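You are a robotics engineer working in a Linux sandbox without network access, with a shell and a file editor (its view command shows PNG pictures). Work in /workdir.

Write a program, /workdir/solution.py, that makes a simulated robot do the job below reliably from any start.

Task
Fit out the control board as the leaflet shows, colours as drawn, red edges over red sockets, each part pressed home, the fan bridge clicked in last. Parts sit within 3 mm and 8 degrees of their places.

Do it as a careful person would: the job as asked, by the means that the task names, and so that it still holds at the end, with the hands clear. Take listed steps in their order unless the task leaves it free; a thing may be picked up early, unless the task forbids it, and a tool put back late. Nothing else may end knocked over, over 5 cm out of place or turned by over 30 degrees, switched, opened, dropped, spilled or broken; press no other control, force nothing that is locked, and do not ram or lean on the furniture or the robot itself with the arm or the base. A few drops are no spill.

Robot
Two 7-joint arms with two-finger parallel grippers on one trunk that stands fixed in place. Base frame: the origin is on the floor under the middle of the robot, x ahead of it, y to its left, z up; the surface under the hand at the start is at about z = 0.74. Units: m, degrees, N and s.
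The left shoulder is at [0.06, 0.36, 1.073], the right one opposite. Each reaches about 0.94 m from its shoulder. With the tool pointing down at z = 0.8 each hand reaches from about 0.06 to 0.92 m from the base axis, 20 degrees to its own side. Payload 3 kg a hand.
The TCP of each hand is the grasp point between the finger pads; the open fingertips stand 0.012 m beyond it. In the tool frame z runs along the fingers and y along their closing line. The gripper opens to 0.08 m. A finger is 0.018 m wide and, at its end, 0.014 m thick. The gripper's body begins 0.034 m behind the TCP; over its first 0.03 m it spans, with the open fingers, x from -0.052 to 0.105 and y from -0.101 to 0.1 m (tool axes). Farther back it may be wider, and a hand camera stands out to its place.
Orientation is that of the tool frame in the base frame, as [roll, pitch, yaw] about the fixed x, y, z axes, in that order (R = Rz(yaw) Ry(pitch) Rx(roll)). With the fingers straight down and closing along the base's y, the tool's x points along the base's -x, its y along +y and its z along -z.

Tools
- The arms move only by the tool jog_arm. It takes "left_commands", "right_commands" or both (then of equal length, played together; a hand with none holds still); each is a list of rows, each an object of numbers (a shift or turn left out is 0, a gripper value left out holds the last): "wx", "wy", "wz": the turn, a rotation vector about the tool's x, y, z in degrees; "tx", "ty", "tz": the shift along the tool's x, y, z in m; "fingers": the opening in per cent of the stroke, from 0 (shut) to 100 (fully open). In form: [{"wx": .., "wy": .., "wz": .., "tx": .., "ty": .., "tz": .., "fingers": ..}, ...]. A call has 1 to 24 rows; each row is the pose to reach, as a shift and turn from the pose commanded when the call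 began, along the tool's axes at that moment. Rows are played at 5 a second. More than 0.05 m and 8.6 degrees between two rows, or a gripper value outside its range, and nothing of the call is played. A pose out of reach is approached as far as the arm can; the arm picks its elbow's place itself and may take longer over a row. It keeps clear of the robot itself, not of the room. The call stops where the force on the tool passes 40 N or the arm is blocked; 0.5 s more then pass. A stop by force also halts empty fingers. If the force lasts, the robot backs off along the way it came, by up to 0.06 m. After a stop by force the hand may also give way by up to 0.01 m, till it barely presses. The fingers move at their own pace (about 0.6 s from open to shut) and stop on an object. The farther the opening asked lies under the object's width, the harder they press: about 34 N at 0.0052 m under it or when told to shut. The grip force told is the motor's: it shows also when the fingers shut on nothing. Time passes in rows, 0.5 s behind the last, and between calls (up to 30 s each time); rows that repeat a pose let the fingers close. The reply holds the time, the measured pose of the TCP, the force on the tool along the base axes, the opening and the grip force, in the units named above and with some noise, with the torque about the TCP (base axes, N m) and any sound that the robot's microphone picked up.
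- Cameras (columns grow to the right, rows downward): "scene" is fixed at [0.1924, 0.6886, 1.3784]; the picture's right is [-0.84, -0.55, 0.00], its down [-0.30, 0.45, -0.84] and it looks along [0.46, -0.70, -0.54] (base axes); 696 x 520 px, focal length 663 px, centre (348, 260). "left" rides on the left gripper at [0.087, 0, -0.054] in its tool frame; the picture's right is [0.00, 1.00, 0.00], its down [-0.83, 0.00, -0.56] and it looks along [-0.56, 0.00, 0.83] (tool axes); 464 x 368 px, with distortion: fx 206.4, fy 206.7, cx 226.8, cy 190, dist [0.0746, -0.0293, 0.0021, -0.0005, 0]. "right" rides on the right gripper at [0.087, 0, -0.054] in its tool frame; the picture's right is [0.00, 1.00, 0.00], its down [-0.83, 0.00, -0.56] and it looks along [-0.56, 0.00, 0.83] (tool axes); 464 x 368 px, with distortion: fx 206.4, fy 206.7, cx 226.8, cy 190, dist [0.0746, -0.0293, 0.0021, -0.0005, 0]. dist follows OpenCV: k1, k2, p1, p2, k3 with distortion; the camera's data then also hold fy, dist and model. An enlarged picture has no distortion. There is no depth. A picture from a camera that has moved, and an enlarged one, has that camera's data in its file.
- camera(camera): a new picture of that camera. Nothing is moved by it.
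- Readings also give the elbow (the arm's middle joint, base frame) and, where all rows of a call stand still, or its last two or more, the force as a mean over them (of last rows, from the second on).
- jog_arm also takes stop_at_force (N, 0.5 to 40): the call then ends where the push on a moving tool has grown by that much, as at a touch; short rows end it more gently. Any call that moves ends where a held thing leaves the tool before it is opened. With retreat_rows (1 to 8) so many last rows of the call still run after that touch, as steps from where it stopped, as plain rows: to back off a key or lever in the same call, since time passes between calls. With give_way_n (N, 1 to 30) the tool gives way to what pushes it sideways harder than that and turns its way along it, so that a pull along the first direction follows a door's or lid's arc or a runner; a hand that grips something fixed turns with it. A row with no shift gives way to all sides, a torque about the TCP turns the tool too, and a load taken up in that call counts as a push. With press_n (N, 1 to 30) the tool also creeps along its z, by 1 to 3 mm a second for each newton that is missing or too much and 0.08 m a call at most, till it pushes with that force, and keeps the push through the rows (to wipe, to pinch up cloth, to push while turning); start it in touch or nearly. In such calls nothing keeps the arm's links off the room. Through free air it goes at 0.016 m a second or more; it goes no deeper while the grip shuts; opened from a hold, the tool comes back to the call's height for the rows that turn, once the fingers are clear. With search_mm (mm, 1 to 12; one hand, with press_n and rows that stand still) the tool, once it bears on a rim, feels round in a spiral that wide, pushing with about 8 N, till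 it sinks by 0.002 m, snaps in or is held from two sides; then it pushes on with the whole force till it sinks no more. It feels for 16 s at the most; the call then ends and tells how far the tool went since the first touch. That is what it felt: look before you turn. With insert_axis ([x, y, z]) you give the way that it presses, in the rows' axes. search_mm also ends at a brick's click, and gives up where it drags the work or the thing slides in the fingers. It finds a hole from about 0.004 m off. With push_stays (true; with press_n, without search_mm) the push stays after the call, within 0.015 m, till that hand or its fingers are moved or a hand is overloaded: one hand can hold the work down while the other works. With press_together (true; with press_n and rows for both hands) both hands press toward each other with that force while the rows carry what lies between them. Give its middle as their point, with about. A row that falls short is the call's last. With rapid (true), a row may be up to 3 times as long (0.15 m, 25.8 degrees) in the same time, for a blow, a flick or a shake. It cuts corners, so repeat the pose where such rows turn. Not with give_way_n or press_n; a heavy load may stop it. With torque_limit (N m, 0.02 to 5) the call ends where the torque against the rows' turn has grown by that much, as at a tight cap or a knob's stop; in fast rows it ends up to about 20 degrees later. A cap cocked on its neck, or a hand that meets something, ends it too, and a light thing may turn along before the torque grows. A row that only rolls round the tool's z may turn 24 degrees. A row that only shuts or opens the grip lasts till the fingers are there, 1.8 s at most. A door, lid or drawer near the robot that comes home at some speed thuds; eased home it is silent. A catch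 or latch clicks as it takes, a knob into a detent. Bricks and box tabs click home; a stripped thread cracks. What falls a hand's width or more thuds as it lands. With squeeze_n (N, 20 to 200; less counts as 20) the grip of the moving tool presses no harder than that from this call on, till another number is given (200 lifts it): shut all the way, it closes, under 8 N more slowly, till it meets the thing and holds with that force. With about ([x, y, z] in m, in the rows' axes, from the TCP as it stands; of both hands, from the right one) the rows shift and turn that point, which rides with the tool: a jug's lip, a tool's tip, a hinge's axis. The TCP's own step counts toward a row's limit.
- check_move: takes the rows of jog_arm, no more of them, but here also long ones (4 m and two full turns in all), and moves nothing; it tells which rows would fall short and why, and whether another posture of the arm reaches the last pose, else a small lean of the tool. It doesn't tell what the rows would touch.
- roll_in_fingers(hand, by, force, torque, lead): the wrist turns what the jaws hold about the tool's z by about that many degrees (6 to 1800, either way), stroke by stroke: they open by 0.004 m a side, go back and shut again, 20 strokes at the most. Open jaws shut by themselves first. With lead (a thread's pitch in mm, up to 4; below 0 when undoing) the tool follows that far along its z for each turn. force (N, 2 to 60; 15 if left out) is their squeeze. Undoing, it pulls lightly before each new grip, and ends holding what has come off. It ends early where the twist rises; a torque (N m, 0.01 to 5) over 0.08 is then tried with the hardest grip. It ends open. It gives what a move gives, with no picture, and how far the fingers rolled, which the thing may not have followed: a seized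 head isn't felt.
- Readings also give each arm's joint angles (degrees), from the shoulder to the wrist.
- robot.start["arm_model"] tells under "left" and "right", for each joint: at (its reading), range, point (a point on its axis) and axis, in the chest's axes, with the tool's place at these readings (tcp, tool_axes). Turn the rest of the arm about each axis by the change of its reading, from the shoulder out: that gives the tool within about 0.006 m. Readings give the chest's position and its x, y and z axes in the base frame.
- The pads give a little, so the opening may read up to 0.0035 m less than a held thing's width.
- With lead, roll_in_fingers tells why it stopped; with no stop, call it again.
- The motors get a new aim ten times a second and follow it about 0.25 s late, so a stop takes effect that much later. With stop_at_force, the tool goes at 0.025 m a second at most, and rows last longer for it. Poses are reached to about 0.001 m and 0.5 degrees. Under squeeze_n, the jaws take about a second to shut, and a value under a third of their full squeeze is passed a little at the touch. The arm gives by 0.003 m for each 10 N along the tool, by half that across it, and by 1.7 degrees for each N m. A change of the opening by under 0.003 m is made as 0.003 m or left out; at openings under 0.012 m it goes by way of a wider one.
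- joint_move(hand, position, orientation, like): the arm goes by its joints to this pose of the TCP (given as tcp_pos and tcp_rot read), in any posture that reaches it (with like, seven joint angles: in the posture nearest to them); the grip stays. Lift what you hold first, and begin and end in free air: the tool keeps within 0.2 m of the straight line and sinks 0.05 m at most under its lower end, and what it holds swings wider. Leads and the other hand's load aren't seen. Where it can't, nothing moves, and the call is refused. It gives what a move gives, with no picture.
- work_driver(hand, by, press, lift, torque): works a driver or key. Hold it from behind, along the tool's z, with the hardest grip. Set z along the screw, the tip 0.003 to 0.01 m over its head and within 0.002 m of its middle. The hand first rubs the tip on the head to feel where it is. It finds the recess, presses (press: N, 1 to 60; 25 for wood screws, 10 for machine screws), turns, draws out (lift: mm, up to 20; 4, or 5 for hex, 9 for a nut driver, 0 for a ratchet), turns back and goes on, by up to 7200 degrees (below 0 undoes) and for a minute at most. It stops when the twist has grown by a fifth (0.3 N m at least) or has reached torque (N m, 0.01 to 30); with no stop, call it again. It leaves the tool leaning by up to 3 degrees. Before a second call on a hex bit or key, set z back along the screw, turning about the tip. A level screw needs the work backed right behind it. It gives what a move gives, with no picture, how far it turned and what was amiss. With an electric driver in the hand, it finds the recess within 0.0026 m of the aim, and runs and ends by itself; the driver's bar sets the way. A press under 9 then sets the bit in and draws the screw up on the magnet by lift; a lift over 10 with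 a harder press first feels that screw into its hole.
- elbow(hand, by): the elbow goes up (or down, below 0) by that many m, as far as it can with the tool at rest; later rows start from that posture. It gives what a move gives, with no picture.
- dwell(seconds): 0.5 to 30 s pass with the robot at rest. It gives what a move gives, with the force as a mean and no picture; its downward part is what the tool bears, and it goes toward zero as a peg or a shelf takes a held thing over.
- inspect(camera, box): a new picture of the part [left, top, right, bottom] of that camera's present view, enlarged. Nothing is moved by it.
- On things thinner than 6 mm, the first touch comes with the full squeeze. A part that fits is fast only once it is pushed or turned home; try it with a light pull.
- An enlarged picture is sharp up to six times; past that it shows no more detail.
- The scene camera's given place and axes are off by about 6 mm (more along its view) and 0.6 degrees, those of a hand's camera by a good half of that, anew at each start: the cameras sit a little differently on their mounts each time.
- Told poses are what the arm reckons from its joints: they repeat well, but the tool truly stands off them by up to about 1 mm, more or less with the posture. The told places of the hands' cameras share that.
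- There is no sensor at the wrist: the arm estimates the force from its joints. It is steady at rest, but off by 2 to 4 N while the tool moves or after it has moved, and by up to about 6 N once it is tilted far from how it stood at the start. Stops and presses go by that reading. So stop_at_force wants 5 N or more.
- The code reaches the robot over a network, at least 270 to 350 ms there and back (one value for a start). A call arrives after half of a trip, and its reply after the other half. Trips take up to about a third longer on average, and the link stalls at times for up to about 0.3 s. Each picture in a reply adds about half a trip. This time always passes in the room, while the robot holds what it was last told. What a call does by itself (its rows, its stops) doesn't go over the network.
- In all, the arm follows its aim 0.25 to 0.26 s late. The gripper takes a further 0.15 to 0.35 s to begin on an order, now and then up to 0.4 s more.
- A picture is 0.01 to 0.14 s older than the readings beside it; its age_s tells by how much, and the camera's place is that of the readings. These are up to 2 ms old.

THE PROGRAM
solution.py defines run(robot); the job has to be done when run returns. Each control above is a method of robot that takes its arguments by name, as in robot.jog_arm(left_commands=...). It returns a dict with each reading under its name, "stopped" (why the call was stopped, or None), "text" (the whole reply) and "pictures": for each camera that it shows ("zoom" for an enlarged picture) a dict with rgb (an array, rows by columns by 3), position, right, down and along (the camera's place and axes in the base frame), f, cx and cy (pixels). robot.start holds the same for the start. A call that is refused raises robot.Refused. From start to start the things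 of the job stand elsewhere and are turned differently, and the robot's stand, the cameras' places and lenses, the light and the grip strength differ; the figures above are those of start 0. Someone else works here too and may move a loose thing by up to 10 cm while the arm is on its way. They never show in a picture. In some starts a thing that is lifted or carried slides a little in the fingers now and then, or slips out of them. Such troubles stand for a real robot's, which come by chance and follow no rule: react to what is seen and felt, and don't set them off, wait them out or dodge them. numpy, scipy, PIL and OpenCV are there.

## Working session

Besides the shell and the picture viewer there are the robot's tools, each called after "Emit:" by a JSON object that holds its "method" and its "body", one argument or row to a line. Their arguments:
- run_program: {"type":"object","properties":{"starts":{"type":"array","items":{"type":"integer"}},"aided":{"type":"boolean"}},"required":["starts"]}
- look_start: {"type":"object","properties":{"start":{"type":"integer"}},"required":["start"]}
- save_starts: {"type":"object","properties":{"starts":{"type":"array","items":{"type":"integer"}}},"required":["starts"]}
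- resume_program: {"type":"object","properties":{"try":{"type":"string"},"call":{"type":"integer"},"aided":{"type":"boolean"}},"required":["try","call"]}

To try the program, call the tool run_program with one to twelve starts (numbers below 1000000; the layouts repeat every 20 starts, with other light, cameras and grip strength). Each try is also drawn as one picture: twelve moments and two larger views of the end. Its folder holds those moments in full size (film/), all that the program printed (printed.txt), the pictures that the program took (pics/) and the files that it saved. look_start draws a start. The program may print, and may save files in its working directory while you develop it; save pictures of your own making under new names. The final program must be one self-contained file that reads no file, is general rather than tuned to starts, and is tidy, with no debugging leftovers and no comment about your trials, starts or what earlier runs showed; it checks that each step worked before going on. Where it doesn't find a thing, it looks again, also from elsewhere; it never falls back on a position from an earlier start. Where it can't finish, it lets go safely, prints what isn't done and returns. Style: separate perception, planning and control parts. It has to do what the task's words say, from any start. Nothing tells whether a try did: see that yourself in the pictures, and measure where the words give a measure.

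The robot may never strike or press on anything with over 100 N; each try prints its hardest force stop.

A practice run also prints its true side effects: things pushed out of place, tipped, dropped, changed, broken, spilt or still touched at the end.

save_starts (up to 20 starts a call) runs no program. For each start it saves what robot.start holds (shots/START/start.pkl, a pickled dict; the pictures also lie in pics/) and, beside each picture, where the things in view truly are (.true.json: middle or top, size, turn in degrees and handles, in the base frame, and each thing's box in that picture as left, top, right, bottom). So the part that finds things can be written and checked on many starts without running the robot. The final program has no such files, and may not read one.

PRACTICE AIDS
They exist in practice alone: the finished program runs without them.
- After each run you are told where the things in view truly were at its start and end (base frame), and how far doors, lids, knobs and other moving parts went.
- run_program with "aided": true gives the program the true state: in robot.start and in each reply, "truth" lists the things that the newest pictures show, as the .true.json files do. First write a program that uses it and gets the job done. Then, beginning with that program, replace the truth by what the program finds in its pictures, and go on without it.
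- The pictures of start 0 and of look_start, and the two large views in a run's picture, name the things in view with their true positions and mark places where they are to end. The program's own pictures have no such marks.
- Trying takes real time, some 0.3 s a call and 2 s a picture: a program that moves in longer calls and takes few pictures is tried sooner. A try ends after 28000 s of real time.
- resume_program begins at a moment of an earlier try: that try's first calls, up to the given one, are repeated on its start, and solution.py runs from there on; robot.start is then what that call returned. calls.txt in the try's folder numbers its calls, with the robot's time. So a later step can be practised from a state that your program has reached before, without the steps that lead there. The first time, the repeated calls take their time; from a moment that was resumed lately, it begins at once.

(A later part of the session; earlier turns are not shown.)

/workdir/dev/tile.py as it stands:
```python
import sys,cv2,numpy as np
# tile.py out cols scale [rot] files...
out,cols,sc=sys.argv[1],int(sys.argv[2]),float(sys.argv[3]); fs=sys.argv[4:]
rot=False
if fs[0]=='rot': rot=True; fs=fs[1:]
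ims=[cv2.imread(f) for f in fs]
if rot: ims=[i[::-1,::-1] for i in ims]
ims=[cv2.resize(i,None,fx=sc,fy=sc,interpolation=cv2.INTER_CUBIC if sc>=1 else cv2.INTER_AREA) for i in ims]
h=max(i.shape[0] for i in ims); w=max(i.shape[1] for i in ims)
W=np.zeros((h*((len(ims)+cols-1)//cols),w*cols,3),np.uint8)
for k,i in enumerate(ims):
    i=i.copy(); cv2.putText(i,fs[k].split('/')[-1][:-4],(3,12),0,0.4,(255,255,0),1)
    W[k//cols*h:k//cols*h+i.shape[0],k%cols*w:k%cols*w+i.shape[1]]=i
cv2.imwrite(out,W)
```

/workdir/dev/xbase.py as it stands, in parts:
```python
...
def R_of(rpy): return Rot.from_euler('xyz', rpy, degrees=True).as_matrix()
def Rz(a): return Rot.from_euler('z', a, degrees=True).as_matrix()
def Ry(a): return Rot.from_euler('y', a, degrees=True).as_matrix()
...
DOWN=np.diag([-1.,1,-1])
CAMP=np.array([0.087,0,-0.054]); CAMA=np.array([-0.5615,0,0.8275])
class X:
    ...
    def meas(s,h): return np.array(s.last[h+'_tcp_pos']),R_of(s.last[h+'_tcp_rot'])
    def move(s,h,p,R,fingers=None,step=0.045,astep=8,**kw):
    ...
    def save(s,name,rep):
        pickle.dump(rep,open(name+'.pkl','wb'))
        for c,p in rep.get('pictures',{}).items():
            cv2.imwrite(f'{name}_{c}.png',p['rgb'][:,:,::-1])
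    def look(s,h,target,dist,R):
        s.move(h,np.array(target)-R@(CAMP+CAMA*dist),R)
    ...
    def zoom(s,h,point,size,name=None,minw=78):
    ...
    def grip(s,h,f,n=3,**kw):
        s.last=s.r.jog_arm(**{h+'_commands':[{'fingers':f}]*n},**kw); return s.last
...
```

```bash
cd /workdir; cd runs/004*; cut -c1-200 printed.txt; python3 ../../dev/tile.py ../../v/a.png 4 0.9 rot f?_*.png b?_*.png own*.png s?_zoom.png
```

```text
1.0
<frozen runpy>:88: UserWarning: Gimbal lock detected. Setting third angle to zero since it is not possible to uniquely determine all angles.
time: 5.1
left_tcp_pos: [0.4502, 0.0, 0.9798]
left_tcp_rot: [-74.0, -90.0, 164.0]
left_contact_force: [2.4, 0.5, -0.2]
left_ft_torque: [-0.19, -0.34, -0.61]
left_width: 0.0801
left_grip_force: 0.1
left_joint angles: [5.6, 11.6, 18.0, 142.5, 109.6, 76.9, 23.4]
left_elbow: [0.1969, 0.321, 1.3672]
right_tcp_pos: [0.4501, -0.3503, 1.1001]
right_tcp_rot: [-180.0, 0.0, 180.0]
right_contact_force: [-0.2, -2.3, 1.3]
right_ft_torque: [0.03, -0.04, -0.02]
right_width: 0.0801
right_grip_force: 0.1
right_joint angles: [2.7, -29.1, -1.1, 143.4, -0.6, 65.8, 1.9]
right_elbow: [-0.022, -0.365, 1.389]
chest position: [-0.0001, -0.0001, 1.0728]
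chest axes: [[1.0, 0.0, 0.0], [0.0, 1.0, 0.0], [0.0, 0.0, 1.0]]
 [ 4.500e-01 -3.000e-04  9.799e-01] [ 4.2510e-01 -8.0000e-04  1.0915e+00]
 [ 4.501e-01 -2.000e-04  9.799e-01] [ 0.4324 -0.0189  1.0914]
 [ 4.501e-01 -2.000e-04  9.799e-01] [ 0.4496 -0.0253  1.0913]
 [ 4.500e-01 -2.000e-04  9.799e-01] [ 0.4503 -0.0705  1.0703]
 [ 4.499e-01 -2.000e-04  9.800e-01] [ 0.4737 -0.0046  1.0925]
100 0.0801 0.1
50 0.04 0.0
25 0.0199 0.0
0 0.0 26.4
time: 47.7
left_tcp_pos: [0.4501, -0.0001, 0.9802]
left_tcp_rot: [90.1, 0.0, 0.1]
left_contact_force: [2.2, 0.9, 0.7]
left_ft_torque: [-0.16, 0.01, -0.52]
left_width: 0.0199
left_grip_force: 0.1
left_joint angles: [3.1, 11.7, 20.6, 142.5, 109.5, 76.3, 113.3]
left_elbow: [0.198, 0.324, 1.367]
right_tcp_pos: [0.4639, -0.0031, 1.1514]
right_tcp_rot: [179.8, -24.9, 170.1]
right_contact_force: [0.3, -1.4, 1.0]
right_ft_torque: [0.2, -0.03, -0.05]
right_width: 0.0801
right_grip_force: 0.1
right_joint angles: [17.3, 7.3, 18.6, 96.8, 15.5, 93.7, 44.7]
right_elbow: [0.1649, -0.3, 1.3759]
right joints allow a turn about the tool's z of: [70.0, -250.0]
chest position: [-0.0001, -0.0001, 1.0728]
chest axes: [[1.0, 0.0, 0.0], [0.0, 1.0, 0.0], [0.0, 0.0, 1.0]]
```

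View /workdir/v/a.png

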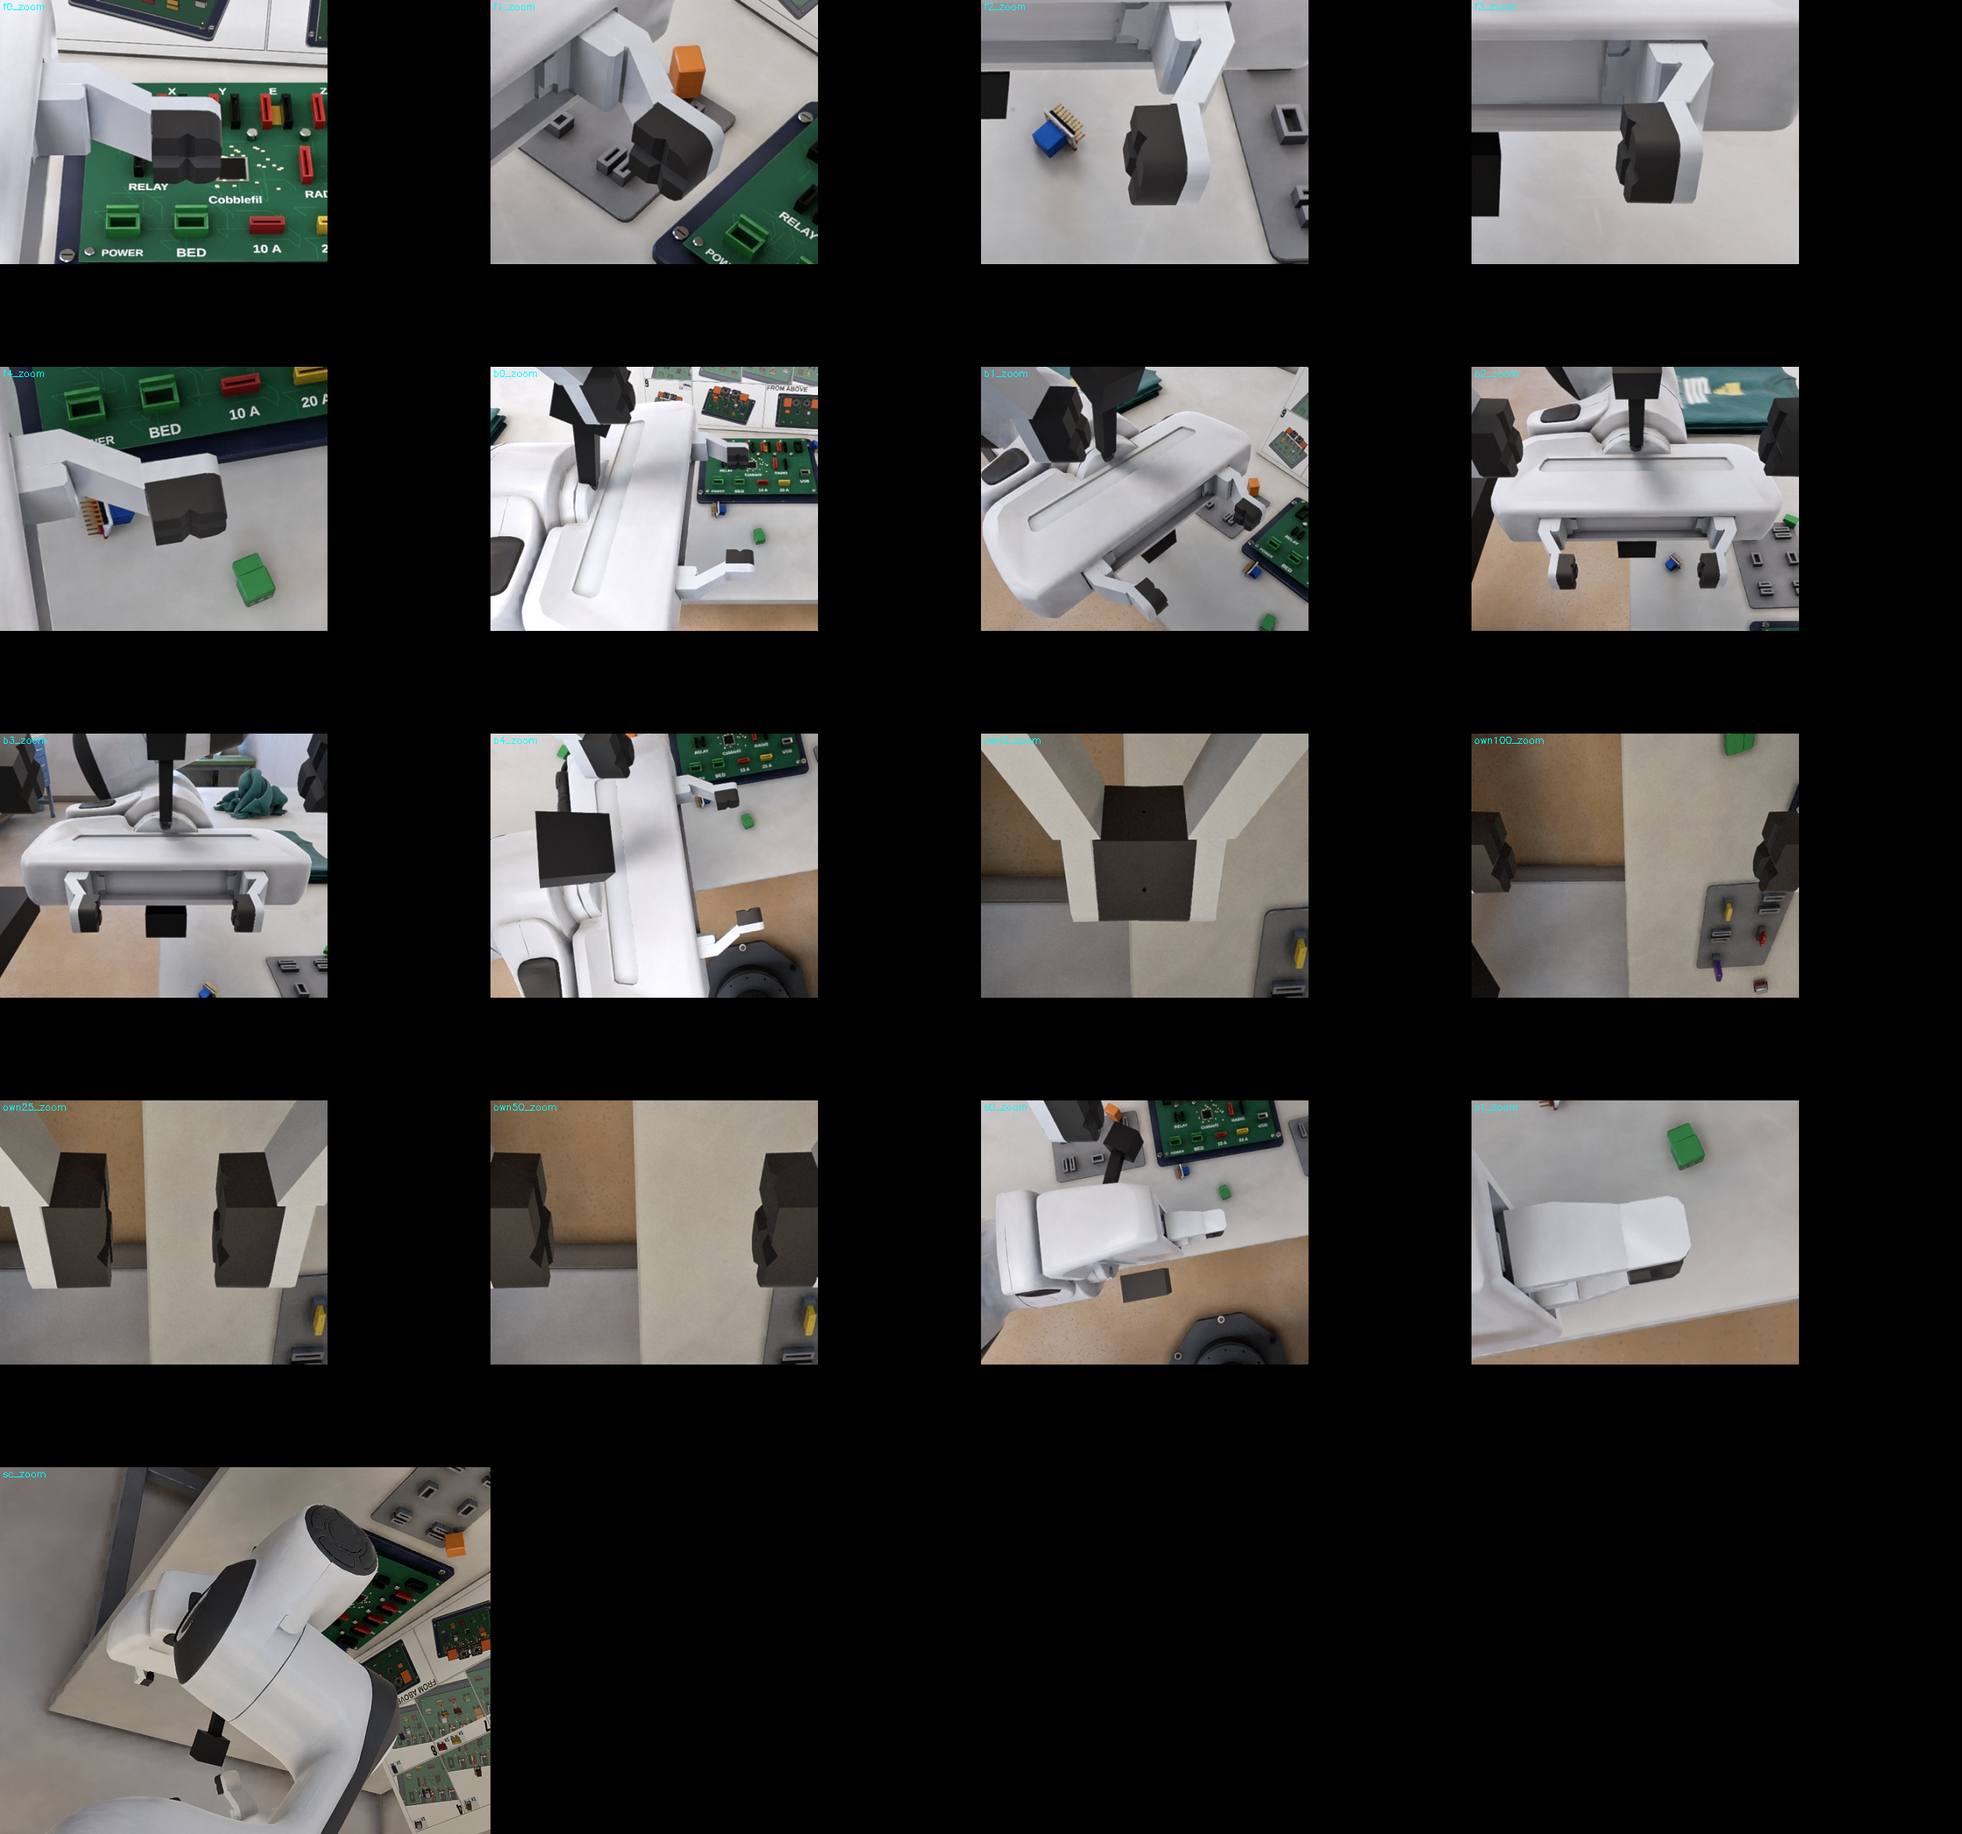

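```bash
cd /workdir; cat > dev/a1.py <<'EOF'
import pickle,glob,numpy as np
from xbase import *
np.set_printoptions(precision=2,suppress=True,linewidth=200)
N=np.array([[0,1,0],[-0.8275,0,-0.5615],[-0.5615,0,0.8275]]).T
def rel(p,R,pic):
    Rc=np.c_[pic['right'],pic['down'],pic['along']]
    return R.T@(pic['position']-p)*1000, Rot.from_matrix(R.T@Rc@N.T).as_rotvec(degrees=True), (pic['position']-p-R@CAMP)*1000
for s in range(0,20,3):
    d=pickle.load(open(f'../shots/{s}/start.pkl','rb'))
    for h in ('left','right'):
        print(s,h,*rel(np.array(d[h+'_tcp_pos']),R_of(d[h+'_tcp_rot']),d['pictures'][h]))
for f in sorted(glob.glob('../runs/003_start0/[dr]*.pkl')):
    r=pickle.load(open(f,'rb')); print(f[19:],r['hand'],*rel(*r['tool'],r['pictures']['zoom']))
EOF
cd dev; python3 a1.py; cd ..
cat > dev/e4.py <<'EOF'
def green_centre(pic):
    im=pic['rgb'].astype(float); m=((im[...,1]>1.5*im[...,0])&(im[...,1]>1.15*im[...,2])).astype(np.uint8)
    m=cv2.morphologyEx(m,cv2.MORPH_CLOSE,np.ones((5,5)))
    n,l,st,c=cv2.connectedComponentsWithStats(m); k=1+np.argmax(st[1:,4])
    K=np.array([[pic['f'],0,pic['cx']],[0,pic['fy'],pic['cy']],[0,0,1]])
    q=cv2.undistortPoints(c[k].reshape(1,1,2),K,pic['dist']).ravel()
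    d=q[0]*pic['right']+q[1]*pic['down']+pic['along']
    return pic['position']+d*(0.752-pic['position'][2])/d[2]
def run(robot):
    x=X(robot); T={}
    def note(r):
        for t in r.get('truth',[]): T[(t['name'],tuple(t['centre']))]=t
    def cam(h,name):
        r=robot.camera(camera=h); r['tool']=x.meas(h); r['hand']=h; r['width']=x.last[h+'_width']; x.save(name,r); note(r); return r
    def box(h,name,b):
        r=robot.inspect(camera=h,box=b); r['tool']=x.meas(h); r['hand']=h; r['width']=x.last[h+'_width']; x.save(name,r); note(r); return r
    note(robot.start)
    x.move('left',[0.40,0.35,1.03],DOWN)
    x.move('right',[0.42,-0.10,1.03],DOWN)
    c=green_centre(cam('right','first')['pictures']['right']); print('board',c)
    for h in ('right','left'):
        s=1 if h=='left' else -1
        x.move(h,[c[0]-0.06,c[1]+s*0.02,0.98],DOWN)
        cam(h,h+'_mid'); box(h,h+'_leaf',[60,150,400,368])
        for i,(a,t) in enumerate([(0,12),(-70,0),(70,0)]):
            R=Rz(a)@Ry(t)@DOWN
            x.look(h,c,0.23,R); x.zoom(h,c,0.25,f'{h}_board{i}')
        for f in (100,50,15):
            x.grip(h,f,4); x.zoom(h,x.meas(h)[0],0.12 if f>60 else 0.08 if f>30 else 0.05,f'{h}_own{f}')
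        x.grip(h,100,1)
        for j,dx in enumerate((0.03,-0.13)):
            x.move(h,[c[0]+dx,c[1]+s*0.26,0.98],Ry(10)@DOWN)
            cam(h,f'{h}_side{j}'); box(h,f'{h}_side{j}a',[0,0,260,250]); box(h,f'{h}_side{j}b',[204,0,464,250])
        x.move(h,[0.40,s*0.38,1.03],DOWN)
    pickle.dump(T,open('truth.pkl','wb'))
    k=0
    for h in ('left','right'):
        s=1 if h=='left' else -1
        for t in list(T.values()):
            p=np.array(t['centre'])
            if t['name'] in ('leaflet','parts holder') or t['name'].startswith('folded') or (p[1]>c[1])!=(h=='left'): continue
            for j,a in enumerate((-35,35)):
                R=Rz(a)@DOWN
                x.look(h,p,0.17 if t['name']!='fan bridge' else 0.22,R)
                r=x.zoom(h,p,0.06 if t['name']!='fan bridge' else 0.24); r['thing']=t; x.save(f'p{k:02d}_{j}',r)
            k+=1
        x.move(h,x.cmd[h][0]+[0,0,0.08],DOWN); x.move(h,[0.40,s*0.38,1.03],DOWN)
EOF
cat dev/xbase.py dev/e4.py > solution.py
```

```text
0 left [ 86.7   -1.55 -53.8 ] [-0.05  0.03  0.04] [ 0.3  -1.55 -0.2 ]
0 right [ 87.3  -1.4 -53.4] [-0.07 -0.02 -0.01] [-0.3 -1.4 -0.6]
3 left [ 87.9    0.15 -53.7 ] [ 0.01 -0.18 -0.08] [-0.9   0.15 -0.3 ]
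3 right [ 87.6    0.65 -53.6 ] [ 0.01 -0.13 -0.01] [-0.6   0.65 -0.4 ]
6 left [ 85.7    1.05 -53.4 ] [ 0.1  -0.04 -0.02] [ 1.3   1.05 -0.6 ]
6 right [ 85.2    0.05 -53.4 ] [ 0.05 -0.01 -0.02] [ 1.8   0.05 -0.6 ]
9 left [ 87.7  -0.6 -53.6] [ 0.05 -0.04  0.01] [-0.7 -0.6 -0.4]
9 right [ 88.1   0.1 -53.5] [ 0.07 -0.06 -0.03] [-1.1  0.1 -0.5]
12 left [ 85.5   0.4 -53.6] [-0.04  0.01  0.05] [ 1.5  0.4 -0.4]
12 right [ 84.9   -0.35 -53.6 ] [-0.02  0.06  0.08] [ 2.1  -0.35 -0.4 ]
15 left [ 87.4   0.8 -53.5] [ 0.03 -0.11  0.02] [-0.4  0.8 -0.5]
15 right [ 86.7   1.2 -53.8] [ 0.06 -0.09  0.01] [ 0.3  1.2 -0.2]
18 left [ 85.8  -1.4 -53.6] [ 0.02 -0.06 -0.03] [ 1.2 -1.4 -0.4]
18 right [ 86.5  -1.8 -53.5] [ 0.03 -0.05 -0.01] [ 0.5 -1.8 -0.5]
drv_-140.pkl left [ 86.05   1.12 -53.6 ] [ 0.08 -0.02  0.13] [-0.01 -1.47 -0.4 ]
drv_-5.pkl left [ 86.4   -1.21 -53.5 ] [-0.08 -0.04  0.24] [ 0.5  -1.26 -0.5 ]
drv_-50.pkl left [ 84.9   -0.59 -53.3 ] [0.1  0.05 0.14] [ 0.89 -1.99 -0.7 ]
drv_-95.pkl left [ 85.18   0.38 -53.85] [0.21 0.12 0.03] [ 0.22 -1.85 -0.15]
drv_40.pkl left [ 87.91  -0.84 -53.4 ] [-0.1  -0.11  0.23] [-0.16 -1.23 -0.6 ]
drv_85.pkl left [ 87.93   0.26 -53.25] [-0.03 -0.11  0.25] [-0.33 -0.91 -0.75]
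radio_-22.pkl right [ 87.07  -1.41 -53.45] [-0.11  0.01  0.26] [-0.59 -1.29 -0.55]
radio_-67.pkl right [ 85.6   -1.15 -53.55] [0.08 0.05 0.15] [-0.5  -1.74 -0.45]
radio_113.pkl right [ 87.54   1.92 -53.34] [ 0.   -0.2   0.29] [-1.55 -1.26 -0.65]
radio_23.pkl right [ 87.87  -0.31 -53.39] [-0.08 -0.14  0.23] [-0.68 -0.63 -0.6 ]
radio_68.pkl right [ 88.36   0.27 -53.55] [-0.02 -0.13 -0.03] [-0.76 -1.16 -0.45]
relay_-41.pkl left [ 86.23  -0.33 -53.15] [0.03 0.05 0.17] [ 0.36 -0.76 -0.85]
relay_-90.pkl left [ 85.51  -0.24 -53.45] [0.05 0.09 0.02] [-0.24 -1.49 -0.55]
relay_10.pkl left [ 86.21  -1.53 -53.75] [-0.04 -0.02  0.06] [ 1.04 -1.37 -0.25]
relay_49.pkl left [ 88.31  -0.75 -53.39] [-0.06 -0.08  0.3 ] [-0.29 -1.49 -0.6 ]
```

Emit:
{"method": "run_program", "body": {
  "starts": [1],
  "aided": true
}}

```text
start 1: the program ran to its end; ended at 155 s after 105 calls; force stops 0; side effects: none; picture: runs/005_start1/film.png
truly, at the start (base frame, m): stepper driver middle [0.334, 0.055, 0.749], turned 124.0 degrees; terminal plug middle [0.618, 0.159, 0.747], turned -36.0 degrees; relay middle [0.689, 0.341, 0.748], turned 33.0 degrees; stepper driver middle [0.475, 0.177, 0.753], turned 169.0 degrees; terminal plug middle [0.417, -0.044, 0.747], turned -38.0 degrees; stepper driver middle [0.641, 0.104, 0.749], turned -106.0 degrees; blade fuse middle [0.369, -0.25, 0.756], turned -67.0 degrees; stepper driver middle [0.409, -0.136, 0.749], turned -156.0 degrees; firmware stick middle [0.411, -0.345, 0.766], turned -67.0 degrees; radio module middle [0.46, -0.338, 0.754], turned -67.0 degrees; blade fuse middle [0.441, -0.275, 0.756], turned -67.0 degrees; fan bridge middle [0.746, -0.241, 0.763], turned 159.0 degrees; leaflet middle [0.779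, 0.061, 0.873], turned -89.0 degrees; parts holder middle [0.503, 0.202, 0.746], turned -94.0 degrees; parts holder middle [0.416, -0.286, 0.748], turned -67.0 degrees
truly, at the end (base frame, m): stepper driver middle [0.334, 0.055, 0.749], turned 124.0 degrees; terminal plug middle [0.618, 0.159, 0.747], turned -36.0 degrees; relay middle [0.689, 0.341, 0.748], turned 33.0 degrees; stepper driver middle [0.475, 0.177, 0.753], turned 169.0 degrees; terminal plug middle [0.417, -0.044, 0.747], turned -38.0 degrees; stepper driver middle [0.641, 0.104, 0.749], turned -106.0 degrees; blade fuse middle [0.369, -0.25, 0.756], turned -67.0 degrees; stepper driver middle [0.409, -0.136, 0.749], turned -156.0 degrees; firmware stick middle [0.411, -0.345, 0.766], turned -67.0 degrees; radio module middle [0.46, -0.338, 0.754], turned -67.0 degrees; blade fuse middle [0.441, -0.275, 0.756], turned -67.0 degrees; fan bridge middle [0.746, -0.241, 0.763], turned 159.0 degrees; parts holder middle [0.416, -0.286, 0.748], turned -67.0 degrees; parts holder middle [0.503, 0.202, 0.746], turned -94.0 degrees; folded teal t-shirt middle [0.543, 0.638, 0.769], turned -89.0 degrees; folded teal t-shirt middle [0.55, 0.641, 0.749], turned -91.0 degrees
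board [ 0.52106834 -0.04505241  0.752     ]
```

```bash
cd /workdir; cd runs/005*; cut -c1-200 printed.txt; python3 ../../dev/tile.py ../../v/a.png 5 0.7 rot first*.png right*.png
```

```text
board [ 0.52106834 -0.04505241  0.752     ]
```

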